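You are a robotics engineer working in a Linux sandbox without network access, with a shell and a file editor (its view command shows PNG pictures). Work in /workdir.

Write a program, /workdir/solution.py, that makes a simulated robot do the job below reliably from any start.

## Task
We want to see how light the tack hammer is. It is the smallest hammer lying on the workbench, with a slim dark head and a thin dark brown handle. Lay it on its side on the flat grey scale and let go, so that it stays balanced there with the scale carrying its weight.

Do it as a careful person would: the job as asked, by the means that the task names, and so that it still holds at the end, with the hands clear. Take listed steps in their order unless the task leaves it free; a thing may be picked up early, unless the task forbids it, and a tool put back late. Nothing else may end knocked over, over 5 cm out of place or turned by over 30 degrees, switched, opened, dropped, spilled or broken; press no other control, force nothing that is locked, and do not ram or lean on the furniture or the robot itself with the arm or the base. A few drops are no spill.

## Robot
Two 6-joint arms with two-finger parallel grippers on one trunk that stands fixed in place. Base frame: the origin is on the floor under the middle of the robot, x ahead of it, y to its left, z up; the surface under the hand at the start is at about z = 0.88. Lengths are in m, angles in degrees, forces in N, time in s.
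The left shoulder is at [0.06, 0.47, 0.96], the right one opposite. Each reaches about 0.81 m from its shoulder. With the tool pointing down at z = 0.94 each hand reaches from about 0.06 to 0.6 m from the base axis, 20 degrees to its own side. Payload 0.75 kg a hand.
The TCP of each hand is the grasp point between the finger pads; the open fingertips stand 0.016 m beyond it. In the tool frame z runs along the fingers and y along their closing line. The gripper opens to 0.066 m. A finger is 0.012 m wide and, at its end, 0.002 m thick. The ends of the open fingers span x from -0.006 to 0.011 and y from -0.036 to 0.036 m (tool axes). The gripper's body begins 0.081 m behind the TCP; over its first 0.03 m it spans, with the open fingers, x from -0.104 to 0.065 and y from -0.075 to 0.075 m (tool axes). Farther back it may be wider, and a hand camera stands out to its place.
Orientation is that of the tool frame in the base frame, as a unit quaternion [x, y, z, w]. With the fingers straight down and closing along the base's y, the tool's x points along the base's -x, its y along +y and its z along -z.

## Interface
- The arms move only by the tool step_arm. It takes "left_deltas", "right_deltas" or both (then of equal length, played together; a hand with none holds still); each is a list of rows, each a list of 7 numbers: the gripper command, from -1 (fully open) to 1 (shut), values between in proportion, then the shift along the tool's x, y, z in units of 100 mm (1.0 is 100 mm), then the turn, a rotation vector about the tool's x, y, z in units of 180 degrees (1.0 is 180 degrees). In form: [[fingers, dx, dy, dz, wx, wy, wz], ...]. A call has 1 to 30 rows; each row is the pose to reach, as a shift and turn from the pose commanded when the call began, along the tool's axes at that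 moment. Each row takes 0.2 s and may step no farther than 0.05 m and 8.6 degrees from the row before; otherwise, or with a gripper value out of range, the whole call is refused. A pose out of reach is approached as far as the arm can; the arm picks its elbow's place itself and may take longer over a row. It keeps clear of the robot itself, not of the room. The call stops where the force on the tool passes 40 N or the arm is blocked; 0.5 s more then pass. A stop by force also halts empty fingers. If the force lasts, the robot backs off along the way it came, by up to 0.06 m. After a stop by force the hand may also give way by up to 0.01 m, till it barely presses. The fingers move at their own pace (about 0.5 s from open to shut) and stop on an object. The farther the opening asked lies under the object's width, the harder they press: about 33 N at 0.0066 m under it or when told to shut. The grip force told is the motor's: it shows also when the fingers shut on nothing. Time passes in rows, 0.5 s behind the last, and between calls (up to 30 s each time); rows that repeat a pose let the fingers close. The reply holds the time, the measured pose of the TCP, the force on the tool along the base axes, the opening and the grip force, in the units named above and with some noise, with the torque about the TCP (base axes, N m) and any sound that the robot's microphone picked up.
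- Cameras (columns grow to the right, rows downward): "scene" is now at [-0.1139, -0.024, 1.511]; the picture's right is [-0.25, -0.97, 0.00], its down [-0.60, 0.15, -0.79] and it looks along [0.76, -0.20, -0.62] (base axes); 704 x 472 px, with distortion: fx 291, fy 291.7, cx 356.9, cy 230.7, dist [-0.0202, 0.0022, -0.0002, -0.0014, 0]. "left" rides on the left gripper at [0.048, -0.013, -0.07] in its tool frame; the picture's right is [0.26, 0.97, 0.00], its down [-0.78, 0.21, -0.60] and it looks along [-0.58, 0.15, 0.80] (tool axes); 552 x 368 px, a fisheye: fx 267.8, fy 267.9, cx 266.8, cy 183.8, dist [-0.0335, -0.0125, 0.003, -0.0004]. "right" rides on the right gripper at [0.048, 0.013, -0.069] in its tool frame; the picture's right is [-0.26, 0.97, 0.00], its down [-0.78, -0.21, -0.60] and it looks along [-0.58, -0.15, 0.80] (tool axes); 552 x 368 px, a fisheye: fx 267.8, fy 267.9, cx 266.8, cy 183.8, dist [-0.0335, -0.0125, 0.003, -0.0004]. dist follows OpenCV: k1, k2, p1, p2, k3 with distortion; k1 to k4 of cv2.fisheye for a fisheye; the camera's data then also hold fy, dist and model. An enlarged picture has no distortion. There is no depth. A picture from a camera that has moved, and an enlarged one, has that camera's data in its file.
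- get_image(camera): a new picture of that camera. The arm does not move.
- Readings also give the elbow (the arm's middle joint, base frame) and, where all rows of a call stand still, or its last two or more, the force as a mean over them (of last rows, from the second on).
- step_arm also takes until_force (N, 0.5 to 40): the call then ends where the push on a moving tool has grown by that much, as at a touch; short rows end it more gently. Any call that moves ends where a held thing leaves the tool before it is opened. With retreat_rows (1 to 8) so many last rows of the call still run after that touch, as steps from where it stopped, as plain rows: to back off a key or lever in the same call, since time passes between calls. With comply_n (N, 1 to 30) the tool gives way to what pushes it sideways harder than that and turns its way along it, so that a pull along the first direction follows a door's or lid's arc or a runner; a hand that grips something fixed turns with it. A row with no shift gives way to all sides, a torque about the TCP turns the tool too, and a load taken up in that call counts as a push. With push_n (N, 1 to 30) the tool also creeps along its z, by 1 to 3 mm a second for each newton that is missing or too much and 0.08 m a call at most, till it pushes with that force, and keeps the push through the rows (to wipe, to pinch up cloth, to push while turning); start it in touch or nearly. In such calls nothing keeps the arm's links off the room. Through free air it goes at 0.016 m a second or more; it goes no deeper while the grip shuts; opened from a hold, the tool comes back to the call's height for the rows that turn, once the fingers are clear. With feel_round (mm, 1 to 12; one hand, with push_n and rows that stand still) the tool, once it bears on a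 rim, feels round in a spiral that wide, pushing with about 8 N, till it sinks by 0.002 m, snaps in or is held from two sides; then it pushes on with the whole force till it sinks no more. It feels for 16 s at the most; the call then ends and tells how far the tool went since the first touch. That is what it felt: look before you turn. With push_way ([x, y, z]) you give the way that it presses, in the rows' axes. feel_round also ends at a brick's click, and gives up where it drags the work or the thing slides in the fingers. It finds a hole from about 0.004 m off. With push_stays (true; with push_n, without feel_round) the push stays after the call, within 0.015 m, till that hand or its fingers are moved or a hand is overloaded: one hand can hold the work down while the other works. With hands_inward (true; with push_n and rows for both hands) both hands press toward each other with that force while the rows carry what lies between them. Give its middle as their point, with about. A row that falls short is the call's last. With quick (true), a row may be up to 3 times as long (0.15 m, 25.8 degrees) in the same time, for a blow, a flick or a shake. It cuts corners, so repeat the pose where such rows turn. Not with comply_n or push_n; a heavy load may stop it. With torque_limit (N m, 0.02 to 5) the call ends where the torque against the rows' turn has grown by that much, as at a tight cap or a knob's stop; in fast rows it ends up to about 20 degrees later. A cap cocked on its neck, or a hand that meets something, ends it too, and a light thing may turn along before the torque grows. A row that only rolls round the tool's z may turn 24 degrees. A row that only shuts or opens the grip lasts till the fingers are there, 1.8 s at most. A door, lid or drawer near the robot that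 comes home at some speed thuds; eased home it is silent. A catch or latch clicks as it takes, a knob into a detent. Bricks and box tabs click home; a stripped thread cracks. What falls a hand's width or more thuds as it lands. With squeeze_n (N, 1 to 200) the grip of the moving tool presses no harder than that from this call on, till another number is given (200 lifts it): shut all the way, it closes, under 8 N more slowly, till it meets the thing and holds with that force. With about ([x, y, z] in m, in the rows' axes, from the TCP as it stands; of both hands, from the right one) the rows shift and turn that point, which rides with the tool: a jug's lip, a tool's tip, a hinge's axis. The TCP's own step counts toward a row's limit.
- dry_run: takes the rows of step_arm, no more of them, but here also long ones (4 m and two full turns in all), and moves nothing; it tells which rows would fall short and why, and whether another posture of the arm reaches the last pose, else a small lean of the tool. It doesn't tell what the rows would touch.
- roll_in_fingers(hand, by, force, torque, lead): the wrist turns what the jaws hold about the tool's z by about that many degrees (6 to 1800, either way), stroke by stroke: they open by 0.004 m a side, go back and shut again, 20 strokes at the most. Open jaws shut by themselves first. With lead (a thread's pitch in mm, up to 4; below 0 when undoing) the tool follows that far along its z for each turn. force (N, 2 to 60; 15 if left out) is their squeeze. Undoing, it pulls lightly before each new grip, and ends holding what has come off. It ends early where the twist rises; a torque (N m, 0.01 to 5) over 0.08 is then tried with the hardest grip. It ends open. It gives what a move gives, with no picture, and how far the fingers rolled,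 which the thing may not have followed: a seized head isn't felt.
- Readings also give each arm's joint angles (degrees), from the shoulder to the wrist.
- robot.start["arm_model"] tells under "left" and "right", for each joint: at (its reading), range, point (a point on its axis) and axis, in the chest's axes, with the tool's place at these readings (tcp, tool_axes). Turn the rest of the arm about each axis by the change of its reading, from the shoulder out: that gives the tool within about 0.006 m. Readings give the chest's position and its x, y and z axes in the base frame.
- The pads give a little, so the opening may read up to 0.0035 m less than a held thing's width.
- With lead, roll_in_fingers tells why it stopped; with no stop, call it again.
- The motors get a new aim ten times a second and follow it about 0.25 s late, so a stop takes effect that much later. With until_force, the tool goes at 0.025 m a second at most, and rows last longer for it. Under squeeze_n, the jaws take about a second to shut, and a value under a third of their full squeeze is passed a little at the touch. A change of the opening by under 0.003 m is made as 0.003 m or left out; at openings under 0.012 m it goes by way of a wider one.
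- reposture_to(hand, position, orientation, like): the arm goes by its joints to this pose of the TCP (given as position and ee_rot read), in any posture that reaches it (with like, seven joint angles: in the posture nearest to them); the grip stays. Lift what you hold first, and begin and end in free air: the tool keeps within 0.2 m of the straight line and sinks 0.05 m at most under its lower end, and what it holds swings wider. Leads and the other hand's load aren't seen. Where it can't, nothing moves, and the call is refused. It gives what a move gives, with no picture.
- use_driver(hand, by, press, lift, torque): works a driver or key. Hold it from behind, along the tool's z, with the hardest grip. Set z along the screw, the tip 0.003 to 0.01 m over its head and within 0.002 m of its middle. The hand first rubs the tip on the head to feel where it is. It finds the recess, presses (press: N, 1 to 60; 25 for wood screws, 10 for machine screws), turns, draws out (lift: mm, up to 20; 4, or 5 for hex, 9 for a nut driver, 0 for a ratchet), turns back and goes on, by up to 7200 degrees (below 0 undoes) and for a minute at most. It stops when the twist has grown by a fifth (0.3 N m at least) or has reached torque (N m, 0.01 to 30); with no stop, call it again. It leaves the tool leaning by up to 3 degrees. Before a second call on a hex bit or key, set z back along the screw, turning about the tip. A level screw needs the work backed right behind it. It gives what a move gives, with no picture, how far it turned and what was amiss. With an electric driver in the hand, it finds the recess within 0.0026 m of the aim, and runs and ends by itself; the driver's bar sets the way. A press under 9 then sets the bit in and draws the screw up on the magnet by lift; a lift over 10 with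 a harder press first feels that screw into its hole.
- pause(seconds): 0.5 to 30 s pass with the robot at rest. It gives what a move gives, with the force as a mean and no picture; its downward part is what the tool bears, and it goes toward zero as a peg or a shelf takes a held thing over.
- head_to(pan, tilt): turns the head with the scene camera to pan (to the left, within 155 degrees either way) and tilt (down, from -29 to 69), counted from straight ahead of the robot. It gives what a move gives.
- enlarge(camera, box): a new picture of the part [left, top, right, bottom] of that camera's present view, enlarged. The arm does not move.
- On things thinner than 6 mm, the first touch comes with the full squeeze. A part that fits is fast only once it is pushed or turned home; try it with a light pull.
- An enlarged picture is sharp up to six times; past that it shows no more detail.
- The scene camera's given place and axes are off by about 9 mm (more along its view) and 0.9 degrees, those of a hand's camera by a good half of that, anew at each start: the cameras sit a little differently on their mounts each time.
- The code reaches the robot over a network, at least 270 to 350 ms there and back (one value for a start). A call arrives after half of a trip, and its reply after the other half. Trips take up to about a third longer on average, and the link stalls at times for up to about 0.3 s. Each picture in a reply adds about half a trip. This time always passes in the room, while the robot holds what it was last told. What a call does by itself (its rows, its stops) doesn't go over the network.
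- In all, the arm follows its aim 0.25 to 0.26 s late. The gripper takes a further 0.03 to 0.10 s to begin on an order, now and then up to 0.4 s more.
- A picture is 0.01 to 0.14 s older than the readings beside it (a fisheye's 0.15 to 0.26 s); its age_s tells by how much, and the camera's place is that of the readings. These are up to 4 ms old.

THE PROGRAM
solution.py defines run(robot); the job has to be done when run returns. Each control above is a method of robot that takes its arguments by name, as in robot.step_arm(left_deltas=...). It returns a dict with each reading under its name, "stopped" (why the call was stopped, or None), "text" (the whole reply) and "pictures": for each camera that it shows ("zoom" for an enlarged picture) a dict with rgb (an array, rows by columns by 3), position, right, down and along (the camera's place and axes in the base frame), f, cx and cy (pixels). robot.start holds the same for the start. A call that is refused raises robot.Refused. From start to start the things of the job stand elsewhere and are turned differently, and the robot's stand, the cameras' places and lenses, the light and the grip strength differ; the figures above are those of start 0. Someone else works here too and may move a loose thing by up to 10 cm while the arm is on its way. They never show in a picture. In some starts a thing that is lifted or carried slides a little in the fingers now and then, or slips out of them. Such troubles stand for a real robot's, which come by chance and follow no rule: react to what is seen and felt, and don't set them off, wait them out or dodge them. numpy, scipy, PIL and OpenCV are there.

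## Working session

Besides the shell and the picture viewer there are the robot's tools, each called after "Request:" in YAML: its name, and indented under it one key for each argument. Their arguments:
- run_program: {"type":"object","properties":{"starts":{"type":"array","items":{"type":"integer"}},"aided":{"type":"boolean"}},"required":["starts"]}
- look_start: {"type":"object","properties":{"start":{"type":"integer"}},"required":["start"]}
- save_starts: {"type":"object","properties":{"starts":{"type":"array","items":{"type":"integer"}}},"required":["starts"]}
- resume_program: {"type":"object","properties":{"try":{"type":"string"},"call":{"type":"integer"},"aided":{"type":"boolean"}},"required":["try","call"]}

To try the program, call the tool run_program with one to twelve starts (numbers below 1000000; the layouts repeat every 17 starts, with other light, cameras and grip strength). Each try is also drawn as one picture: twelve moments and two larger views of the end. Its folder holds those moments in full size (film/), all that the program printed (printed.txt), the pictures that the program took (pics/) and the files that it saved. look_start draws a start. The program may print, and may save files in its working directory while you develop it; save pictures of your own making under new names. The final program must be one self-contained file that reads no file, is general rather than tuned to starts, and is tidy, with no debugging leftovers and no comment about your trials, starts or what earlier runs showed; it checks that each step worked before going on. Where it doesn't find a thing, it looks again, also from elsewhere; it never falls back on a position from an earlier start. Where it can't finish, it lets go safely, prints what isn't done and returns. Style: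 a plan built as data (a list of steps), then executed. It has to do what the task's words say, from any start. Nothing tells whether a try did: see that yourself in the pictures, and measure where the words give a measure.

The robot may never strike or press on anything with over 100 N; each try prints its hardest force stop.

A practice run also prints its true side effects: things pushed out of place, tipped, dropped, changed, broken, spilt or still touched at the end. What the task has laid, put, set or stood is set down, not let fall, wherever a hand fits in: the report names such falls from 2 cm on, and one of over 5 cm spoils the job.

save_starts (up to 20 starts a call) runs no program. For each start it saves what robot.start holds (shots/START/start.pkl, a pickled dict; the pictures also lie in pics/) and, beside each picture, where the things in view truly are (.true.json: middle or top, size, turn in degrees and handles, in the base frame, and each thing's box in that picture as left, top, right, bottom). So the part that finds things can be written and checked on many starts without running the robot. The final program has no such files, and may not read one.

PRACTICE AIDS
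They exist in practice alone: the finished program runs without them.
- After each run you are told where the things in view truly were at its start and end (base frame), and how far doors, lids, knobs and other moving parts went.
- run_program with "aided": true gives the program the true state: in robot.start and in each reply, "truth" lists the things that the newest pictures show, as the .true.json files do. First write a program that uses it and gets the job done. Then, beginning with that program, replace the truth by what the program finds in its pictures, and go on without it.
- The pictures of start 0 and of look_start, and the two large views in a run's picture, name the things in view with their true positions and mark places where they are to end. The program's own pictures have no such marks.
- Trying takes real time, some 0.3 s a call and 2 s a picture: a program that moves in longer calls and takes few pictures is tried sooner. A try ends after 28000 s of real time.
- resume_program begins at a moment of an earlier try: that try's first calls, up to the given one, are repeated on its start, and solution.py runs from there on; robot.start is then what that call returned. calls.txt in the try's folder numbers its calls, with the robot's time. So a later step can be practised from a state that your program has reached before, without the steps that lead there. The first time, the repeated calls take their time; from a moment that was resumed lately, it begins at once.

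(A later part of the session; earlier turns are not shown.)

Request:
run_program:
  starts: [102,106,107,108,109,110,111,112,113,114,115,116]

```text
start 102: the program ran to its end; ended at 179 s after 145 calls; force stops 0; side effects: none; picture: runs/005_start102/film.png
truly, at the start (base frame, m): tack hammer middle [0.592, 0.173, 0.89], turned -90.0 degrees; bench scale middle [0.386, -0.181, 0.889], turned 173.0 degrees; bench scale tare button middle [0.341, -0.089, 0.899], slid to -0.0 (shut 0.0, open 0.002); tack tray middle [0.61, 0.75, 0.891], turned -90.0 degrees; finishing tool drawer middle [0.529, -0.26, 0.746], slid to 0.0 (shut 0.0, open 0.36); gripping tool drawer middle [0.529, 0.74, 0.746], slid to 0.0 (shut 0.0, open 0.36); oil dish middle [0.445, -0.465, 0.894], turned -90.0 degrees; dowel middle [0.724, 0.709, 0.889], turned 99.0 degrees; dowel middle [0.724, 0.763, 0.889], turned 89.0 degrees; dowel tray middle [0.73, 0.75, 0.891], turned -90.0 degrees; dowel middle [0.736, 0.736, 0.889], turned 94.0 degrees
truly, at the end (base frame, m): tack hammer middle [0.434, -0.15, 0.907], turned -50.0 degrees; bench scale middle [0.386, -0.181, 0.889], turned 173.0 degrees; sanding block middle [0.355, -0.56, 0.895], turned -78.0 degrees; oil dish middle [0.445, -0.465, 0.894], turned -90.0 degrees; vice jaw middle [0.285, -0.75, 0.949], slid to 0.0 (shut 0.0, open 0.08); steel bench block middle [0.535, -0.58, 0.892], turned -84.0 degrees; vice screw bar middle [0.21, -0.75, 0.926], turned to 0.0 degrees (shut 0.0, open 200.0); bench scale tare button middle [0.341, -0.089, 0.899], slid to -0.0 (shut 0.0, open 0.002); finishing tool drawer middle [0.529, -0.26, 0.746], slid to 0.0 (shut 0.0, open 0.36)
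truly, parts that move: bench scale tare button slides from 0 (shut) to 2 (open) mm: -0 at the start, -0 to -0 on the way, -0 at the end; finishing tool drawer slides from 0 (shut) to 360 (open) mm: 0 at the start, 0 to 0 on the way, 0 at the end; gripping tool drawer slides from 0 (shut) to 360 (open) mm: 0 at the start, 0 to 0 on the way, 0 at the end; vice jaw slides from 0 (shut) to 80 (open) mm: 0 at the start, 0 to 0 on the way, 0 at the end; vice screw bar turns from 0 (shut) to 200 (open) degrees: 0 at the start, 0 to 0 on the way, 0 at the end; measuring tool drawer slides from 0 (shut) to 360 (open) mm: 0 at the start, 0 to 0 on the way, 0 at the end
left hand takes the hammer to the free bench
right hand takes the hammer to the scale
done: the tack hammer lies on the scale

start 106: the program ran to its end; ended at 182 s after 142 calls; force stops 0; side effects: none; picture: runs/005_start106/film.png
truly, at the start (base frame, m): tack hammer middle [0.592, 0.173, 0.89], turned -90.0 degrees; bench scale middle [0.399, -0.164, 0.889], turned -178.0 degrees; bench scale tare button middle [0.341, -0.08, 0.899], slid to -0.0 (shut 0.0, open 0.002); tack tray middle [0.61, 0.75, 0.891], turned -90.0 degrees; gripping tool drawer middle [0.529, 0.74, 0.746], slid to 0.0 (shut 0.0, open 0.36); finishing tool drawer middle [0.529, -0.26, 0.746], slid to 0.0 (shut 0.0, open 0.36); oil dish middle [0.445, -0.465, 0.894], turned -90.0 degrees; dowel middle [0.724, 0.709, 0.889], turned 99.0 degrees; dowel middle [0.724, 0.763, 0.889], turned 89.0 degrees; dowel tray middle [0.73, 0.75, 0.891], turned -90.0 degrees; dowel middle [0.736, 0.736, 0.889], turned 94.0 degrees; dowel middle [0.736, 0.79, 0.889], turned 84.0 degrees
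truly, at the end (base frame, m): tack hammer middle [0.46, -0.133, 0.907], turned -73.0 degrees; bench scale middle [0.399, -0.164, 0.889], turned -178.0 degrees; sanding block middle [0.355, -0.56, 0.895], turned -78.0 degrees; oil dish middle [0.445, -0.465, 0.894], turned -90.0 degrees; vice jaw middle [0.285, -0.75, 0.949], slid to 0.0 (shut 0.0, open 0.08); steel bench block middle [0.535, -0.58, 0.892], turned -84.0 degrees; vice screw bar middle [0.21, -0.75, 0.926], turned to 0.0 degrees (shut 0.0, open 200.0); bench scale tare button middle [0.341, -0.08, 0.899], slid to -0.0 (shut 0.0, open 0.002); finishing tool drawer middle [0.529, -0.26, 0.746], slid to 0.0 (shut 0.0, open 0.36)
truly, parts that move: bench scale tare button slides from 0 (shut) to 2 (open) mm: -0 at the start, -0 to -0 on the way, -0 at the end; gripping tool drawer slides from 0 (shut) to 360 (open) mm: 0 at the start, 0 to 0 on the way, 0 at the end; finishing tool drawer slides from 0 (shut) to 360 (open) mm: 0 at the start, 0 to 0 on the way, 0 at the end; measuring tool drawer slides from 0 (shut) to 360 (open) mm: 0 at the start, 0 to 0 on the way, 0 at the end; vice jaw slides from 0 (shut) to 80 (open) mm: 0 at the start, 0 to 0 on the way, 0 at the end; vice screw bar turns from 0 (shut) to 200 (open) degrees: 0 at the start, 0 to 0 on the way, 0 at the end
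left hand takes the hammer to the free bench
right hand takes the hammer to the scale
done: the tack hammer lies on the scale

start 107: the program ran to its end; ended at 97 s after 76 calls; force stops 0; side effects: none; picture: runs/005_start107/film.png
truly, at the start (base frame, m): tack hammer middle [0.542, 0.173, 0.89], turned -90.0 degrees; bench scale middle [0.34, -0.147, 0.889], turned 170.0 degrees; bench scale tare button middle [0.301, -0.053, 0.899], slid to -0.0 (shut 0.0, open 0.002); tack tray middle [0.56, 0.75, 0.891], turned -90.0 degrees; gripping tool drawer middle [0.479, 0.74, 0.746], slid to 0.0 (shut 0.0, open 0.36); oil dish middle [0.395, -0.465, 0.894], turned -90.0 degrees; finishing tool drawer middle [0.479, -0.26, 0.746], slid to 0.0 (shut 0.0, open 0.36); dowel middle [0.674, 0.709, 0.889], turned 99.0 degrees; dowel middle [0.674, 0.763, 0.889], turned 89.0 degrees; dowel tray middle [0.68, 0.75, 0.891], turned -90.0 degrees; dowel middle [0.686, 0.736, 0.889], turned 94.0 degrees; dowel middle [0.686, 0.79, 0.889], turned 84.0 degrees; sanding block middle [0.305, -0.56, 0.895], turned -78.0 degrees
truly, at the end (base frame, m): tack hammer middle [0.346, -0.217, 0.907], turned -164.0 degrees; bench scale middle [0.34, -0.147, 0.889], turned 170.0 degrees; oil dish middle [0.395, -0.465, 0.894], turned -90.0 degrees; sanding block middle [0.305, -0.56, 0.895], turned -78.0 degrees; steel bench block middle [0.485, -0.58, 0.892], turned -84.0 degrees; vice jaw middle [0.235, -0.75, 0.949], slid to 0.0 (shut 0.0, open 0.08); vice screw bar middle [0.16, -0.75, 0.926], turned to 0.0 degrees (shut 0.0, open 200.0); bench scale tare button middle [0.301, -0.053, 0.899], slid to -0.0 (shut 0.0, open 0.002); finishing tool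 drawer middle [0.479, -0.26, 0.746], slid to 0.0 (shut 0.0, open 0.36); measuring tool drawer middle [0.479, 0.24, 0.746], slid to 0.0 (shut 0.0, open 0.36); pine block middle [0.56, -0.73, 0.924], turned -94.0 degrees
truly, parts that move: bench scale tare button slides from 0 (shut) to 2 (open) mm: -0 at the start, -0 to -0 on the way, -0 at the end; gripping tool drawer slides from 0 (shut) to 360 (open) mm: 0 at the start, 0 to 0 on the way, 0 at the end; finishing tool drawer slides from 0 (shut) to 360 (open) mm: 0 at the start, 0 to 0 on the way, 0 at the end; measuring tool drawer slides from 0 (shut) to 360 (open) mm: 0 at the start, 0 to 0 on the way, 0 at the end; vice jaw slides from 0 (shut) to 80 (open) mm: 0 at the start, 0 to 0 on the way, 0 at the end; vice screw bar turns from 0 (shut) to 200 (open) degrees: 0 at the start, 0 to 0 on the way, 0 at the end
left hand takes the hammer to the scale
done: the tack hammer lies on the scale

start 108: the program ran to its end; ended at 98 s after 74 calls; force stops 1, the hardest at 40 N; side effects: none; picture: runs/005_start108/film.png
truly, at the start (base frame, m): tack hammer middle [0.542, 0.123, 0.89], turned -90.0 degrees; bench scale middle [0.466, -0.066, 0.889], turned -82.0 degrees; bench scale tare button middle [0.389, -0.133, 0.899], slid to -0.0 (shut 0.0, open 0.002); measuring tool drawer middle [0.479, 0.19, 0.746], slid to 0.0 (shut 0.0, open 0.36); finishing tool drawer middle [0.479, -0.31, 0.746], slid to 0.0 (shut 0.0, open 0.36)
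truly, at the end (base frame, m): tack hammer middle [0.527, -0.121, 0.907], turned -136.0 degrees; bench scale middle [0.466, -0.066, 0.889], turned -82.0 degrees; oil dish middle [0.395, -0.515, 0.894], turned -90.0 degrees; sanding block middle [0.305, -0.61, 0.895], turned -78.0 degrees; steel bench block middle [0.485, -0.63, 0.892], turned -84.0 degrees; bench scale tare button middle [0.389, -0.133, 0.899], slid to -0.0 (shut 0.0, open 0.002); finishing tool drawer middle [0.479, -0.31, 0.746], slid to 0.0 (shut 0.0, open 0.36); vice jaw middle [0.235, -0.8, 0.949], slid to 0.0 (shut 0.0, open 0.08); vice screw bar middle [0.16, -0.8, 0.926], turned to 0.0 degrees (shut 0.0, open 200.0)
truly, parts that move: bench scale tare button slides from 0 (shut) to 2 (open) mm: -0 at the start, -0 to -0 on the way, -0 at the end; measuring tool drawer slides from 0 (shut) to 360 (open) mm: 0 at the start, 0 to 0 on the way, 0 at the end; finishing tool drawer slides from 0 (shut) to 360 (open) mm: 0 at the start, 0 to 0 on the way, 0 at the end; vice jaw slides from 0 (shut) to 80 (open) mm: 0 at the start, 0 to 0 on the way, 0 at the end; vice screw bar turns from 0 (shut) to 200 (open) degrees: 0 at the start, 0 to 0 on the way, 0 at the end
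left hand takes the hammer to the scale
the left arm was stopped: stopped in row 1 (left hand): the force on the tool passed its limit at 40 N (the readings are from after the stop); the commanded pose is now the measured one
left hand takes the hammer to the scale
done: the tack hammer lies on the scale

start 109: the program ran to its end; ended at 98 s after 74 calls; force stops 0; side effects: none; picture: runs/005_start109/film.png
truly, at the start (base frame, m): tack hammer middle [0.542, 0.173, 0.89], turned -90.0 degrees; bench scale middle [0.487, -0.015, 0.889], turned -62.0 degrees; bench scale tare button middle [0.437, -0.104, 0.899], slid to -0.0 (shut 0.0, open 0.002); measuring tool drawer middle [0.479, 0.24, 0.746], slid to 0.0 (shut 0.0, open 0.36); finishing tool drawer middle [0.479, -0.26, 0.746], slid to 0.0 (shut 0.0, open 0.36)
truly, at the end (base frame, m): tack hammer middle [0.542, -0.063, 0.907], turned -137.0 degrees; bench scale middle [0.487, -0.015, 0.889], turned -62.0 degrees; oil dish middle [0.395, -0.465, 0.894], turned -90.0 degrees; sanding block middle [0.305, -0.56, 0.895], turned -78.0 degrees; steel bench block middle [0.485, -0.58, 0.892], turned -84.0 degrees; vice jaw middle [0.235, -0.75, 0.949], slid to 0.0 (shut 0.0, open 0.08); vice screw bar middle [0.16, -0.75, 0.926], turned to 0.0 degrees (shut 0.0, open 200.0); bench scale tare button middle [0.437, -0.104, 0.899], slid to -0.0 (shut 0.0, open 0.002); finishing tool drawer middle [0.479, -0.26, 0.746], slid to 0.0 (shut 0.0, open 0.36); measuring tool drawer middle [0.479, 0.24, 0.746], slid to 0.0 (shut 0.0, open 0.36); pine block middle [0.56, -0.73, 0.924], turned -94.0 degrees
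truly, parts that move: bench scale tare button slides from 0 (shut) to 2 (open) mm: -0 at the start, -0 to -0 on the way, -0 at the end; measuring tool drawer slides from 0 (shut) to 360 (open) mm: 0 at the start, 0 to 0 on the way, 0 at the end; finishing tool drawer slides from 0 (shut) to 360 (open) mm: 0 at the start, 0 to 0 on the way, 0 at the end; vice jaw slides from 0 (shut) to 80 (open) mm: 0 at the start, 0 to 0 on the way, 0 at the end; vice screw bar turns from 0 (shut) to 200 (open) degrees: 0 at the start, 0 to 0 on the way, 0 at the end
left hand takes the hammer to the scale
done: the tack hammer lies on the scale

start 110: the program ran to its end; ended at 94 s after 76 calls; force stops 0; side effects: none; picture: runs/005_start110/film.png
truly, at the start (base frame, m): tack hammer middle [0.542, 0.173, 0.89], turned -90.0 degrees; bench scale middle [0.397, 0.005, 0.889], turned -85.0 degrees; bench scale tare button middle [0.317, -0.058, 0.899], slid to -0.0 (shut 0.0, open 0.002); finishing tool drawer middle [0.479, -0.26, 0.746], slid to 0.0 (shut 0.0, open 0.36); measuring tool drawer middle [0.479, 0.24, 0.746], slid to 0.0 (shut 0.0, open 0.36)
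truly, at the end (base frame, m): tack hammer middle [0.403, -0.072, 0.907], turned -174.0 degrees; bench scale middle [0.397, 0.005, 0.889], turned -85.0 degrees; oil dish middle [0.395, -0.465, 0.894], turned -90.0 degrees; sanding block middle [0.305, -0.56, 0.895], turned -78.0 degrees; steel bench block middle [0.485, -0.58, 0.892], turned -84.0 degrees; vice jaw middle [0.235, -0.75, 0.949], slid to 0.0 (shut 0.0, open 0.08); vice screw bar middle [0.16, -0.75, 0.926], turned to 0.0 degrees (shut 0.0, open 200.0); bench scale tare button middle [0.317, -0.058, 0.899], slid to -0.0 (shut 0.0, open 0.002); finishing tool drawer middle [0.479, -0.26, 0.746], slid to 0.0 (shut 0.0, open 0.36); measuring tool drawer middle [0.479, 0.24, 0.746], slid to 0.0 (shut 0.0, open 0.36); pine block middle [0.56, -0.73, 0.924], turned -94.0 degrees
truly, parts that move: bench scale tare button slides from 0 (shut) to 2 (open) mm: -0 at the start, -0 to -0 on the way, -0 at the end; finishing tool drawer slides from 0 (shut) to 360 (open) mm: 0 at the start, 0 to 0 on the way, 0 at the end; measuring tool drawer slides from 0 (shut) to 360 (open) mm: 0 at the start, 0 to 0 on the way, 0 at the end; vice jaw slides from 0 (shut) to 80 (open) mm: 0 at the start, 0 to 0 on the way, 0 at the end; vice screw bar turns from 0 (shut) to 200 (open) degrees: 0 at the start, 0 to 0 on the way, 0 at the end
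left hand takes the hammer to the scale
done: the tack hammer lies on the scale

start 111: the program ran to its end; ended at 89 s after 69 calls; force stops 0; side effects: none; picture: runs/005_start111/film.png
truly, at the start (base frame, m): tack hammer middle [0.542, 0.123, 0.89], turned -90.0 degrees; bench scale middle [0.318, -0.038, 0.889], turned -2.0 degrees; bench scale tare button middle [0.37, -0.126, 0.899], slid to -0.0 (shut 0.0, open 0.002); tack tray middle [0.56, 0.7, 0.891], turned -90.0 degrees; gripping tool drawer middle [0.479, 0.69, 0.746], slid to 0.0 (shut 0.0, open 0.36); dowel middle [0.674, 0.713, 0.889], turned 89.0 degrees; dowel middle [0.674, 0.659, 0.889], turned 99.0 degrees; dowel tray middle [0.68, 0.7, 0.891], turned -90.0 degrees; dowel middle [0.686, 0.74, 0.889], turned 84.0 degrees; dowel middle [0.686, 0.686, 0.889], turned 94.0 degrees
truly, at the end (base frame, m): tack hammer middle [0.387, -0.046, 0.907], turned -99.0 degrees; bench scale middle [0.318, -0.038, 0.889], turned -2.0 degrees; oil dish middle [0.395, -0.515, 0.894], turned -90.0 degrees; sanding block middle [0.305, -0.61, 0.895], turned -78.0 degrees; steel bench block middle [0.485, -0.63, 0.892], turned -84.0 degrees; bench scale tare button middle [0.37, -0.126, 0.899], slid to -0.0 (shut 0.0, open 0.002); vice jaw middle [0.235, -0.8, 0.949], slid to 0.0 (shut 0.0, open 0.08); finishing tool drawer middle [0.479, -0.31, 0.746], slid to 0.0 (shut 0.0, open 0.36); vice screw bar middle [0.16, -0.8, 0.926], turned to 0.0 degrees (shut 0.0, open 200.0); tack tray middle [0.56, 0.7, 0.891], turned -90.0 degrees
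truly, parts that move: bench scale tare button slides from 0 (shut) to 2 (open) mm: -0 at the start, -0 to -0 on the way, -0 at the end; gripping tool drawer slides from 0 (shut) to 360 (open) mm: 0 at the start, 0 to 0 on the way, 0 at the end; finishing tool drawer slides from 0 (shut) to 360 (open) mm: 0 at the start, 0 to 0 on the way, 0 at the end; vice jaw slides from 0 (shut) to 80 (open) mm: 0 at the start, 0 to 0 on the way, 0 at the end; vice screw bar turns from 0 (shut) to 200 (open) degrees: 0 at the start, 0 to 0 on the way, 0 at the end; measuring tool drawer slides from 0 (shut) to 360 (open) mm: 0 at the start, 0 to 0 on the way, 0 at the end
left hand takes the hammer to the scale
done: the tack hammer lies on the scale

start 112: the program ran to its end; ended at 216 s after 176 calls; force stops 0; side effects: none; picture: runs/005_start112/film.png
truly, at the start (base frame, m): tack hammer middle [0.592, 0.073, 0.89], turned -90.0 degrees; bench scale middle [0.421, -0.206, 0.889], turned 5.0 degrees; tack tray middle [0.61, 0.65, 0.891], turned -90.0 degrees; bench scale tare button middle [0.484, -0.287, 0.899], slid to -0.0 (shut 0.0, open 0.002); gripping tool drawer middle [0.529, 0.64, 0.746], slid to 0.0 (shut 0.0, open 0.36); dowel middle [0.724, 0.663, 0.889], turned 89.0 degrees; dowel middle [0.724, 0.609, 0.889], turned 99.0 degrees; dowel tray middle [0.73, 0.65, 0.891], turned -90.0 degrees; dowel middle [0.736, 0.69, 0.889], turned 84.0 degrees; dowel middle [0.736, 0.636, 0.889], turned 94.0 degrees
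truly, at the end (base frame, m): tack hammer middle [0.485, -0.161, 0.907], turned -60.0 degrees; bench scale middle [0.421, -0.205, 0.889], turned 5.0 degrees; oil dish middle [0.445, -0.565, 0.894], turned -90.0 degrees; bench scale tare button middle [0.484, -0.286, 0.899], slid to -0.0 (shut 0.0, open 0.002); sanding block middle [0.355, -0.66, 0.895], turned -78.0 degrees; steel bench block middle [0.535, -0.68, 0.892], turned -84.0 degrees; finishing tool drawer middle [0.529, -0.36, 0.746], slid to 0.0 (shut 0.0, open 0.36); tack tray middle [0.61, 0.65, 0.891], turned -90.0 degrees; vice jaw middle [0.285, -0.85, 0.949], slid to 0.0 (shut 0.0, open 0.08)
truly, parts that move: bench scale tare button slides from 0 (shut) to 2 (open) mm: -0 at the start, -0 to -0 on the way, -0 at the end; gripping tool drawer slides from 0 (shut) to 360 (open) mm: 0 at the start, 0 to 0 on the way, 0 at the end; finishing tool drawer slides from 0 (shut) to 360 (open) mm: 0 at the start, 0 to 0 on the way, 0 at the end; vice jaw slides from 0 (shut) to 80 (open) mm: 0 at the start, 0 to 0 on the way, 0 at the end; measuring tool drawer slides from 0 (shut) to 360 (open) mm: 0 at the start, 0 to 0 on the way, 0 at the end
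left hand takes the hammer to the free bench
right hand takes the hammer to the scale
the right arm was stopped: stopped in row 1 (right hand): the held thing left the tool; the commanded pose is now the measured one
right hand takes the hammer to the scale
done: the tack hammer lies on the scale

start 113: the program ran to its end; ended at 184 s after 140 calls; force stops 0; side effects: none; picture: runs/005_start113/film.png
truly, at the start (base frame, m): tack hammer middle [0.592, 0.073, 0.89], turned -90.0 degrees; bench scale middle [0.534, -0.115, 0.889], turned -100.0 degrees; bench scale tare button middle [0.44, -0.154, 0.899], slid to -0.0 (shut 0.0, open 0.002); tack tray middle [0.61, 0.65, 0.891], turned -90.0 degrees; gripping tool drawer middle [0.529, 0.64, 0.746], slid to 0.0 (shut 0.0, open 0.36); dowel middle [0.724, 0.663, 0.889], turned 89.0 degrees; finishing tool drawer middle [0.529, -0.36, 0.746], slid to 0.0 (shut 0.0, open 0.36); dowel tray middle [0.73, 0.65, 0.891], turned -90.0 degrees; dowel middle [0.736, 0.69, 0.889], turned 84.0 degrees; dowel middle [0.724, 0.609, 0.889], turned 99.0 degrees; dowel middle [0.736, 0.636, 0.889], turned 94.0 degrees
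truly, at the end (base frame, m): tack hammer middle [0.543, -0.043, 0.906], turned -6.0 degrees; bench scale middle [0.534, -0.115, 0.889], turned -100.0 degrees; oil dish middle [0.445, -0.565, 0.894], turned -90.0 degrees; sanding block middle [0.355, -0.66, 0.895], turned -78.0 degrees; bench scale tare button middle [0.44, -0.154, 0.899], slid to -0.0 (shut 0.0, open 0.002); steel bench block middle [0.535, -0.68, 0.892], turned -84.0 degrees; finishing tool drawer middle [0.529, -0.36, 0.746], slid to 0.0 (shut 0.0, open 0.36); tack tray middle [0.61, 0.65, 0.891], turned -90.0 degrees; vice jaw middle [0.285, -0.85, 0.949], slid to 0.0 (shut 0.0, open 0.08)
truly, parts that move: bench scale tare button slides from 0 (shut) to 2 (open) mm: -0 at the start, -0 to -0 on the way, -0 at the end; gripping tool drawer slides from 0 (shut) to 360 (open) mm: 0 at the start, 0 to 0 on the way, 0 at the end; finishing tool drawer slides from 0 (shut) to 360 (open) mm: 0 at the start, 0 to 0 on the way, 0 at the end; vice jaw slides from 0 (shut) to 80 (open) mm: 0 at the start, 0 to 0 on the way, 0 at the end; measuring tool drawer slides from 0 (shut) to 360 (open) mm: 0 at the start, 0 to 0 on the way, 0 at the end
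left hand takes the hammer to the free bench
right hand takes the hammer to the scale
done: the tack hammer lies on the scale

start 114: the program ran to its end; ended at 160 s after 136 calls; force stops 0; side effects: none; picture: runs/005_start114/film.png
truly, at the start (base frame, m): tack hammer middle [0.542, 0.073, 0.89], turned -90.0 degrees; bench scale middle [0.336, -0.188, 0.889], turned -15.0 degrees; tack tray middle [0.56, 0.65, 0.891], turned -90.0 degrees; bench scale tare button middle [0.367, -0.285, 0.899], slid to -0.0 (shut 0.0, open 0.002); gripping tool drawer middle [0.479, 0.64, 0.746], slid to 0.0 (shut 0.0, open 0.36); dowel middle [0.674, 0.663, 0.889], turned 89.0 degrees; dowel middle [0.674, 0.609, 0.889], turned 99.0 degrees; dowel tray middle [0.68, 0.65, 0.891], turned -90.0 degrees; dowel middle [0.686, 0.69, 0.889], turned 84.0 degrees; dowel middle [0.686, 0.636, 0.889], turned 94.0 degrees
truly, at the end (base frame, m): tack hammer middle [0.401, -0.203, 0.907], turned -100.0 degrees; bench scale middle [0.336, -0.188, 0.889], turned -15.0 degrees; bench scale tare button middle [0.367, -0.285, 0.899], slid to -0.0 (shut 0.0, open 0.002); oil dish middle [0.395, -0.565, 0.894], turned -90.0 degrees; sanding block middle [0.305, -0.66, 0.895], turned -78.0 degrees; steel bench block middle [0.485, -0.68, 0.892], turned -84.0 degrees; finishing tool drawer middle [0.479, -0.36, 0.746], slid to 0.0 (shut 0.0, open 0.36); tack tray middle [0.56, 0.65, 0.891], turned -90.0 degrees; gripping tool drawer middle [0.479, 0.64, 0.746], slid to 0.0 (shut 0.0, open 0.36)
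truly, parts that move: bench scale tare button slides from 0 (shut) to 2 (open) mm: -0 at the start, -0 to -0 on the way, -0 at the end; gripping tool drawer slides from 0 (shut) to 360 (open) mm: 0 at the start, 0 to 0 on the way, 0 at the end; finishing tool drawer slides from 0 (shut) to 360 (open) mm: 0 at the start, 0 to 0 on the way, 0 at the end; measuring tool drawer slides from 0 (shut) to 360 (open) mm: 0 at the start, 0 to 0 on the way, 0 at the end; vice jaw slides from 0 (shut) to 80 (open) mm: 0 at the start, 0 to 0 on the way, 0 at the end
left hand takes the hammer to the free bench
right hand takes the hammer to the scale
done: the tack hammer lies on the scale

start 115: the program ran to its end; ended at 96 s after 77 calls; force stops 0; side effects: none; picture: runs/005_start115/film.png
truly, at the start (base frame, m): tack hammer middle [0.542, 0.123, 0.89], turned -90.0 degrees; bench scale middle [0.441, -0.03, 0.889], turned -86.0 degrees; bench scale tare button middle [0.359, -0.091, 0.899], slid to -0.0 (shut 0.0, open 0.002); tack tray middle [0.56, 0.7, 0.891], turned -90.0 degrees; gripping tool drawer middle [0.479, 0.69, 0.746], slid to 0.0 (shut 0.0, open 0.36); dowel middle [0.674, 0.713, 0.889], turned 89.0 degrees; dowel middle [0.674, 0.659, 0.889], turned 99.0 degrees; dowel tray middle [0.68, 0.7, 0.891], turned -90.0 degrees; dowel middle [0.686, 0.74, 0.889], turned 84.0 degrees; finishing tool drawer middle [0.479, -0.31, 0.746], slid to 0.0 (shut 0.0, open 0.36); measuring tool drawer middle [0.479, 0.19, 0.746], slid to 0.0 (shut 0.0, open 0.36); dowel middle [0.686, 0.686, 0.889], turned 94.0 degrees
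truly, at the end (base frame, m): tack hammer middle [0.434, -0.1, 0.907], turned 179.0 degrees; bench scale middle [0.441, -0.03, 0.889], turned -86.0 degrees; oil dish middle [0.395, -0.515, 0.894], turned -90.0 degrees; sanding block middle [0.305, -0.61, 0.895], turned -78.0 degrees; steel bench block middle [0.485, -0.63, 0.892], turned -84.0 degrees; bench scale tare button middle [0.359, -0.091, 0.899], slid to -0.0 (shut 0.0, open 0.002); vice jaw middle [0.235, -0.8, 0.949], slid to 0.0 (shut 0.0, open 0.08); finishing tool drawer middle [0.479, -0.31, 0.746], slid to 0.0 (shut 0.0, open 0.36); vice screw bar middle [0.16, -0.8, 0.926], turned to 0.0 degrees (shut 0.0, open 200.0); tack tray middle [0.56, 0.7, 0.891], turned -90.0 degrees
truly, parts that move: bench scale tare button slides from 0 (shut) to 2 (open) mm: -0 at the start, -0 to -0 on the way, -0 at the end; gripping tool drawer slides from 0 (shut) to 360 (open) mm: 0 at the start, 0 to 0 on the way, 0 at the end; finishing tool drawer slides from 0 (shut) to 360 (open) mm: 0 at the start, 0 to 0 on the way, 0 at the end; measuring tool drawer slides from 0 (shut) to 360 (open) mm: 0 at the start, 0 to 0 on the way, 0 at the end; vice jaw slides from 0 (shut) to 80 (open) mm: 0 at the start, 0 to 0 on the way, 0 at the end; vice screw bar turns from 0 (shut) to 200 (open) degrees: 0 at the start, 0 to 0 on the way, 0 at the end
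left hand takes the hammer to the scale
done: the tack hammer lies on the scale

start 116: the program ran to its end; ended at 76 s after 57 calls; force stops 0; side effects: none; picture: runs/005_start116/film.png
truly, at the start (base frame, m): tack hammer middle [0.542, 0.173, 0.89], turned -90.0 degrees; bench scale middle [0.416, -0.029, 0.889], turned 1.0 degrees; bench scale tare button middle [0.473, -0.114, 0.899], slid to -0.0 (shut 0.0, open 0.002); measuring tool drawer middle [0.479, 0.24, 0.746], slid to 0.0 (shut 0.0, open 0.36); finishing tool drawer middle [0.479, -0.26, 0.746], slid to 0.0 (shut 0.0, open 0.36); oil dish middle [0.395, -0.465, 0.894], turned -90.0 degrees
truly, at the end (base frame, m): tack hammer middle [0.487, -0.03, 0.907], turned -99.0 degrees; bench scale middle [0.416, -0.029, 0.889], turned 2.0 degrees; oil dish middle [0.395, -0.465, 0.894], turned -90.0 degrees; sanding block middle [0.305, -0.56, 0.895], turned -78.0 degrees; steel bench block middle [0.485, -0.58, 0.892], turned -84.0 degrees; vice jaw middle [0.235, -0.75, 0.949], slid to 0.0 (shut 0.0, open 0.08); vice screw bar middle [0.16, -0.75, 0.926], turned to 0.0 degrees (shut 0.0, open 200.0); bench scale tare button middle [0.473, -0.114, 0.899], slid to -0.0 (shut 0.0, open 0.002); finishing tool drawer middle [0.479, -0.26, 0.746], slid to 0.0 (shut 0.0, open 0.36); measuring tool drawer middle [0.479, 0.24, 0.746], slid to 0.0 (shut 0.0, open 0.36); pine block middle [0.56, -0.73, 0.924], turned -94.0 degrees
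truly, parts that move: bench scale tare button slides from 0 (shut) to 2 (open) mm: -0 at the start, -0 to -0 on the way, -0 at the end; measuring tool drawer slides from 0 (shut) to 360 (open) mm: 0 at the start, 0 to 0 on the way, 0 at the end; finishing tool drawer slides from 0 (shut) to 360 (open) mm: 0 at the start, 0 to 0 on the way, 0 at the end; vice jaw slides from 0 (shut) to 80 (open) mm: 0 at the start, 0 to 0 on the way, 0 at the end; vice screw bar turns from 0 (shut) to 200 (open) degrees: 0 at the start, 0 to 0 on the way, 0 at the end
left hand takes the hammer to the scale
done: the tack hammer lies on the scale
```

```bash
cd /workdir; cat > dev/trace.py <<'EOF'
import sys,pickle; sys.path.insert(0,'/workdir/dev')
import numpy as np
from scipy.spatial.transform import Rotation as R
np.set_printoptions(precision=1, suppress=True, linewidth=200, floatmode='fixed')
def trace(path,only=None,t0=0,t1=1e9):
    log=pickle.load(open(f'/workdir/runs/{path}/log.pkl','rb')); last=dict(log[0][2]); step=None; i=0
    for n,k,r in log[1:]:
        if n=='step':
            step=k['name']
            if (not only or step in only) and t0<=last['t']<=t1: print('==',step,[a for a in k['args'] if isinstance(a,tuple)],'off',k['offset']*(1000,1000,57.3),'tz',round(k['table_z'],4))
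            continue
        i+=1
        if n=='step_arm':
            h='left' if 'left_deltas' in k else 'right'; rows=np.array(k[h+'_deltas']); rot=R.from_quat(last[h+'_ee_rot'])
            d=rot.apply(rows[-1,1:4])*100; p=np.array(r[h+'_position']); got=(p-last[h+'_position'])*1000
            e=(R.from_quat(r[h+'_ee_rot'])*R.from_quat([0,1,0,0]).inv()).as_euler('ZXY',degrees=True)
            if (not only or step in only) and t0<=r['t']<=t1: print(f"{i} {r['t']:.0f} {h[0]} n{len(rows)} cmd{d} got{got} p{np.round(p*1000).astype(int)} e{np.round(e).astype(int)} F{np.round(r[h+'_ft_force']).astype(int)} w{r[h+'_grip_width']*1000:.1f}",'STOP' if r['stopped'] else '', r.get('sound',''))
        last.update(r)
if __name__=='__main__':
    a=sys.argv; trace(a[1],a[2].split(',') if len(a)>2 and a[2]!='-' else None,*map(float,a[3:]))
EOF
python dev/trace.py 005_start108 grasp,lift,carry,set_down; python dev/trace.py 005_start116 grasp,lift,carry,set_down
```

```text
== grasp [('left', 0.04, 35, 0)] off [-15.0 -26.9  -2.8] tz 0.899
15 22 l n4 cmd[49.8 -1.7  4.8] got[48.5 -1.2  4.8] p[476 100 939] e[ -4  -1 -35] F[-12  15  -2] w65.9  
16 23 l n1 cmd[  0.0   1.4 -14.9] got[  2.9   0.5 -11.0] p[478 101 928] e[ -3   0 -35] F[-1  0  5] w65.9  
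17 24 l n1 cmd[-0.0  0.0 -3.0] got[ 1.0 -0.6 -1.5] p[479 100 926] e[ -4   0 -35] F[ 3 -4  6] w65.9  
18 25 l n1 cmd[-0.0  0.0 -3.0] got[-0.1 -0.1 -2.4] p[479 100 924] e[ -4   0 -35] F[ 3 -5  6] w65.9  
19 26 l n1 cmd[-0.0  0.0 -3.0] got[ 0.1  0.2 -2.7] p[479 100 921] e[ -4   0 -35] F[ 3 -5  6] w65.9  
20 27 l n1 cmd[-0.0  0.0 -3.0] got[ 0.4 -0.3 -2.6] p[480 100 919] e[ -3   0 -35] F[ 3 -4  6] w65.9  
21 28 l n1 cmd[ 0.0 -0.0 -3.0] got[ 0.1  0.3 -1.9] p[480 100 917] e[ -3   0 -36] F[ 2 -4  6] w65.9  
22 29 l n1 cmd[-0.0  0.0 -3.0] got[ 0.4 -0.3 -3.4] p[480 100 913] e[ -3   0 -36] F[ 3 -4  7] w65.9  
23 30 l n1 cmd[-0.0  0.0 -3.0] got[-0.1  0.0 -3.3] p[480 100 910] e[ -3   0 -36] F[ 4 -4  6] w65.9  
24 31 l n1 cmd[ 0.0 -0.0 -3.0] got[-0.3  0.5 -2.5] p[480 101 908] e[ -3   0 -35] F[ 2 -4  6] w65.9  
25 32 l n1 cmd[ 0.0  0.0 -3.0] got[ 0.2 -0.2 -0.4] p[480 100 907] e[ -3   0 -36] F[ 2 -4 10] w65.9  
26 34 l n1 cmd[ 0.0 -0.0 -3.0] got[ 0.1 -0.2 -0.1] p[480 100 907] e[ -3   0 -36] F[-1 -3 13] w65.9  
27 34 l n1 cmd[ 0.0 -0.0  6.0] got[-0.4 -0.3 -0.1] p[480 100 907] e[ -4   0 -36] F[-4  3  7] w65.9  
28 36 l n3 cmd[0.0 0.0 0.0] got[ 0.4  1.7 -1.6] p[480 102 905] e[ -3   0 -36] F[0 0 7] w17.3  
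== lift [] off [-15.0 -26.9  -2.8] tz 0.9071
29 38 l n5 cmd[-0.0  0.0 41.7] got[-3.1  1.8 11.8] p[477 103 917] e[ -4   2 -33] F[ -1   2 -11] w17.3  
30 40 l n4 cmd[ 3.1 -1.8 29.9] got[ 2.4 -2.7 28.9] p[480 101 946] e[ -4   2 -33] F[ -2   2 -11] w17.3  
== carry [] off [-15.0 -26.9  -2.8] tz 0.9071
31 42 l n4 cmd[-4.8 -4.9  6.0] got[-3.4 -6.4 12.6] p[476  94 959] e[-12   0 -36] F[ 14 -18  -1] w17.3  
32 43 l n4 cmd[-3.2 -4.4 -6.6] got[-3.0 -4.6 -6.0] p[473  90 953] e[-21   0 -35] F[ 14 -16  -3] w17.3  
33 44 l n3 cmd[-2.9 -5.3 -0.6] got[-2.5 -6.0 -0.8] p[471  84 952] e[-30   0 -35] F[ 14 -17  -1] w17.3  
34 46 l n3 cmd[-3.9 -4.4  0.2] got[-4.1 -4.4  0.9] p[466  79 953] e[-39   0 -35] F[ 14 -17  -2] w17.3  
35 48 l n3 cmd[-4.0 -4.5 -0.7] got[-4.3 -3.6  0.1] p[462  76 953] e[-48   0 -35] F[  9 -10  -5] w17.3  
36 49 l n3 cmd[  2.7 -33.6  -0.8] got[  2.6 -27.9  14.7] p[465  48 968] e[-48   0 -36] F[-13  14  -6] w17.3  
37 50 l n3 cmd[  2.6 -38.4 -15.5] got[  3.1 -39.3 -14.6] p[468   8 953] e[-48   0 -35] F[-14  19  -6] w17.3  
38 52 l n3 cmd[  1.9 -31.8  -0.9] got[  2.0 -32.5  -2.5] p[470 -24 950] e[-48   0 -35] F[-16  22  -6] w17.3  
39 54 l n3 cmd[  2.3 -32.0   1.6] got[  2.3 -33.2   0.1] p[472 -57 951] e[-48   0 -35] F[-20  25  -7] w17.3  
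40 55 l n3 cmd[  2.5 -31.5   1.5] got[  4.1 -33.0   7.7] p[476 -90 958] e[-48   0 -35] F[-9 15 -2] w17.3  
41 56 l n1 cmd[-1.6  1.5 -6.2] got[ -2.5   3.0 -40.6] p[474 -87 918] e[-47   0 -32] F[ 22 -30  -2] w17.3  
== set_down [] off [-15.0 -26.9  -2.8] tz 0.9071
43 58 l n1 cmd[-0.0  0.0 -3.0] got[-0.5 -0.2 -1.3] p[473 -87 916] e[-47   0 -32] F[ 3 -2  0] w17.3 STOP 
== lift [] off [-15.0 -26.9  -2.8] tz 0.9071
44 60 l n4 cmd[-0.0  0.0 30.7] got[-0.3  0.9 25.8] p[473 -86 942] e[-47   0 -33] F[-7  8  0] w17.3  
== carry [] off [-15.0 -26.9  -2.8] tz 0.9071
45 62 l n3 cmd[-38.3  -2.2   9.9] got[-37.3  -0.8 -15.8] p[436 -87 926] e[-48   0 -33] F[ 21 -32   0] w17.3  
46 64 l n4 cmd[39.0 -1.4 25.7] got[33.6 -2.6 51.9] p[469 -90 978] e[-48  -1 -37] F[  6 -10   4] w17.3  
47 65 l n2 cmd[  5.4   1.2 -26.2] got[  4.3   1.5 -24.3] p[474 -88 954] e[-48   0 -35] F[-9 12 -2] w17.3  
== set_down [] off [-15.0 -26.9  -2.8] tz 0.9071
49 67 l n1 cmd[ 0.0 -0.0 -3.0] got[ 0.9 -0.6 -0.8] p[474 -89 953] e[-48   0 -36] F[ 6 -8  5] w17.3  
50 68 l n1 cmd[-0.0 -0.0 -3.0] got[ 0.4  0.6 -4.2] p[475 -88 949] e[-48   0 -35] F[  7 -10   4] w17.3  
51 69 l n1 cmd[-0.0  0.0 -3.0] got[ 0.1  0.0 -4.0] p[475 -88 945] e[-48   0 -35] F[  7 -10   5] w17.3  
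52 70 l n1 cmd[-0.0 -0.0 -3.0] got[ 0.3 -0.2 -3.6] p[475 -89 941] e[-48   0 -35] F[  7 -11   5] w17.3  
53 71 l n1 cmd[-0.0  0.0 -3.0] got[ 0.2  0.0 -3.2] p[476 -89 938] e[-48   0 -35] F[  8 -11   4] w17.3  
54 72 l n1 cmd[ 0.0 -0.0 -3.0] got[ 0.1 -0.3 -2.2] p[476 -89 936] e[-48   0 -35] F[  6 -12   4] w17.3  
55 73 l n1 cmd[ 0.0 -0.0 -3.0] got[ 0.2 -0.6 -1.2] p[476 -90 935] e[-48   0 -35] F[  6 -10   5] w17.3  
56 74 l n1 cmd[ 0.0  0.0 -3.0] got[-0.3  0.9 -8.6] p[476 -89 926] e[-48   0 -35] F[  7 -11   3] w17.3  
57 75 l n1 cmd[ 0.0 -0.0 -3.0] got[ 0.3  0.3 -1.5] p[476 -88 925] e[-48   0 -35] F[ 7 -9  3] w17.3  
58 76 l n1 cmd[ 0.0 -0.0 -3.0] got[ 0.4 -0.4 -2.4] p[476 -89 922] e[-48   0 -35] F[  8 -13   4] w17.3  
59 77 l n1 cmd[ 0.0 -0.0 -3.0] got[ 0.4 -0.4 -0.5] p[477 -89 922] e[-48   0 -35] F[ 1 -2  2] w17.3  
60 78 l n1 cmd[-0.0  0.0 -3.0] got[ 0.1 -0.1 -2.0] p[477 -89 920] e[-48   0 -35] F[  7 -12   5] w17.3  
61 80 l n1 cmd[-0.0  0.0 -3.0] got[ 0.1 -0.4 -2.7] p[477 -90 917] e[-48   0 -35] F[ 12 -16   6] w17.3  
62 80 l n1 cmd[ 0.0  0.0 -3.0] got[ 0.3 -0.2 -1.3] p[477 -90 916] e[-48   0 -36] F[ 11 -15   7] w17.3  
63 82 l n1 cmd[-0.0  0.0 -3.0] got[ 0.5 -0.8  0.1] p[478 -91 916] e[-48   0 -36] F[ 11 -17   9] w17.3  
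64 83 l n1 cmd[-0.0 -0.0  3.0] got[ 0.0 -0.1  0.0] p[478 -91 916] e[-48   0 -36] F[-9 12  0] w17.3  
65 84 l n1 cmd[-0.0 -0.0  3.0] got[-0.4  0.9  0.1] p[477 -90 916] e[-48   0 -35] F[-22  30  -5] w17.3  
66 85 l n1 cmd[-0.0 -0.0  3.0] got[0.0 0.2 0.9] p[477 -90 917] e[-48   0 -35] F[-22  31  -7] w17.3  
67 86 l n3 cmd[0.0 0.0 0.0] got[ 0.2 -0.4  0.9] p[477 -90 918] e[-48   0 -35] F[-5  5  0] w50.2  
== grasp [('left', 0.04, 30, 0)] off [16.0 -4.0  0.0] tz 0.899
15 22 l n4 cmd[56.1  1.2 -2.2] got[55.0 -1.0 -1.3] p[480 163 940] e[  0   0 -30] F[-12  12  -2] w66.1  
16 23 l n2 cmd[  0.3   2.8 -15.9] got[  4.3   1.5 -11.4] p[484 165 928] e[  0   0 -30] F[-6  5  2] w66.1  
17 24 l n1 cmd[-4.0  1.3 -4.5] got[-2.1  2.3 -5.3] p[482 167 923] e[  0   0 -30] F[ 4 -3  5] w66.1  
18 25 l n1 cmd[ 0.0 -0.0 -3.0] got[-0.1  0.4 -1.5] p[482 167 922] e[  0   0 -30] F[ 3 -2  5] w66.1  
19 26 l n1 cmd[-0.0 -0.0 -3.0] got[ 0.5 -0.3 -3.8] p[482 167 918] e[  0   0 -30] F[ 2 -4  7] w66.1  
20 27 l n1 cmd[-0.0 -0.0 -3.0] got[-0.7  0.4 -3.1] p[482 168 915] e[  0   0 -30] F[2 1 4] w66.1  
21 28 l n1 cmd[-0.0  0.0 -3.0] got[ 0.4 -0.5 -1.9] p[482 167 913] e[  0   0 -30] F[ 2 -2  6] w66.1  
22 30 l n1 cmd[-0.0 -0.0 -3.0] got[-0.3  0.0 -2.9] p[482 167 910] e[  0   0 -30] F[ 2 -2  6] w66.1  
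23 31 l n1 cmd[-0.0 -0.0 -3.0] got[-0.1 -0.6 -3.1] p[482 166 907] e[  0   0 -30] F[2 0 6] w66.1  
24 32 l n1 cmd[-0.0 -0.0 -3.0] got[ 0.2  0.0 -2.2] p[482 166 905] e[  0   0 -30] F[ 3 -2  6] w66.1  
25 33 l n1 cmd[-0.0 -0.0 -3.0] got[ 0.0  0.3 -4.1] p[482 167 901] e[  0   0 -30] F[ 2 -3  7] w66.1  
26 34 l n1 cmd[-0.0 -0.0 -3.0] got[ 0.0 -0.1 -0.3] p[482 167 900] e[  0   0 -30] F[ 2 -7 15] w66.1  
27 35 l n1 cmd[ 0.0 -0.0 -3.0] got[0.0 0.0 0.0] p[482 167 900] e[  0   0 -30] F[ 0 -5 17] w66.1  
28 36 l n1 cmd[-0.0  0.0  6.0] got[-0.2  0.0  0.0] p[482 167 900] e[  0   0 -30] F[-2  0  9] w66.1  
29 38 l n3 cmd[0.0 0.0 0.0] got[ 1.3  3.6 -0.1] p[483 170 900] e[  0   0 -30] F[ 3 -1  8] w17.1  
== lift [] off [16.0 -4.0  0.0] tz 0.9003
30 40 l n5 cmd[-0.0  0.0 40.1] got[-6.6  1.5  9.3] p[476 172 910] e[  0   2 -28] F[  0   1 -12] w17.1  
31 42 l n4 cmd[ 6.6 -1.5 30.8] got[ 6.5 -5.0 32.2] p[483 167 942] e[  0   2 -28] F[  0   0 -12] w17.1  
== carry [] off [16.0 -4.0  0.0] tz 0.9003
32 43 l n3 cmd[-3.1 -5.9  3.6] got[-0.6 -6.4  9.6] p[482 160 951] e[ -7   0 -30] F[ 14 -15  -3] w17.1  
33 44 l n3 cmd[-13.1 -37.0  -6.0] got[-13.7 -33.4  10.1] p[468 127 961] e[ -8  -1 -32] F[-12  14  -5] w17.1  
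34 46 l n4 cmd[-10.0 -41.1 -16.1] got[ -9.3 -41.5 -14.7] p[459  85 947] e[ -8   0 -30] F[-12  16  -4] w17.1  
35 48 l n3 cmd[-11.3 -37.1  -1.4] got[-11.1 -35.0  -1.9] p[448  50 945] e[ -7   0 -30] F[-12  18  -4] w17.1  
36 49 l n3 cmd[-10.8 -39.5   0.5] got[-10.6 -41.0  -0.5] p[438   9 944] e[ -8   0 -30] F[-14  22  -5] w17.1  
37 51 l n3 cmd[-10.8 -36.0   1.0] got[-10.4 -37.6   0.4] p[427 -28 945] e[ -7   0 -30] F[-14  27  -8] w17.1  
38 52 l n1 cmd[-0.4  1.6  0.6] got[ 0.0 -0.1 -0.4] p[427 -28 944] e[ -7   0 -30] F[  5 -10   2] w17.1  
== set_down [] off [16.0 -4.0  0.0] tz 0.9003
40 54 l n1 cmd[-0.0  0.0 -3.0] got[-1.1  0.9 -8.1] p[426 -27 936] e[ -7   1 -29] F[  8 -14   3] w17.1  
41 55 l n1 cmd[-0.0  0.0 -3.0] got[ 0.2 -0.4 -0.9] p[426 -28 935] e[ -7   0 -29] F[  7 -13   4] w17.1  
42 56 l n1 cmd[-0.0 -0.0 -3.0] got[-0.5  1.5 -6.2] p[426 -26 929] e[ -7   1 -29] F[  8 -15   2] w17.1  
43 57 l n1 cmd[-0.0 -0.0 -3.0] got[ 0.0 -0.6 -2.1] p[426 -27 927] e[ -7   1 -29] F[  9 -14   2] w17.1  
44 58 l n1 cmd[-0.0  0.0 -3.0] got[ 0.4 -0.5 -0.4] p[426 -27 927] e[ -7   0 -30] F[  6 -11   2] w17.1  
45 59 l n1 cmd[ 0.0 -0.0 -3.0] got[ 0.1 -0.6 -0.3] p[426 -28 926] e[ -7   0 -30] F[ 3 -7  4] w17.1  
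46 60 l n1 cmd[0.0 0.0 3.0] got[ 0.0  0.4 -0.1] p[426 -28 926] e[ -7   0 -30] F[-14  24  -6] w17.1  
47 61 l n1 cmd[-0.0 -0.0  3.0] got[-0.2  0.5 -0.1] p[426 -27 926] e[ -7   0 -30] F[-8 16 -4] w17.1  
48 62 l n1 cmd[-0.0  0.0  3.0] got[-0.2  0.8  0.9] p[426 -26 927] e[ -7   1 -30] F[-9 18 -7] w17.1  
49 63 l n1 cmd[0.0 0.0 3.0] got[ 0.3 -0.1  3.4] p[426 -26 930] e[ -7   1 -30] F[-10  18  -8] w17.1  
50 65 l n3 cmd[0.0 0.0 0.0] got[-0.2 -0.7  1.2] p[426 -27 932] e[ -7   0 -29] F[-8 14 -5] w50.0  
```

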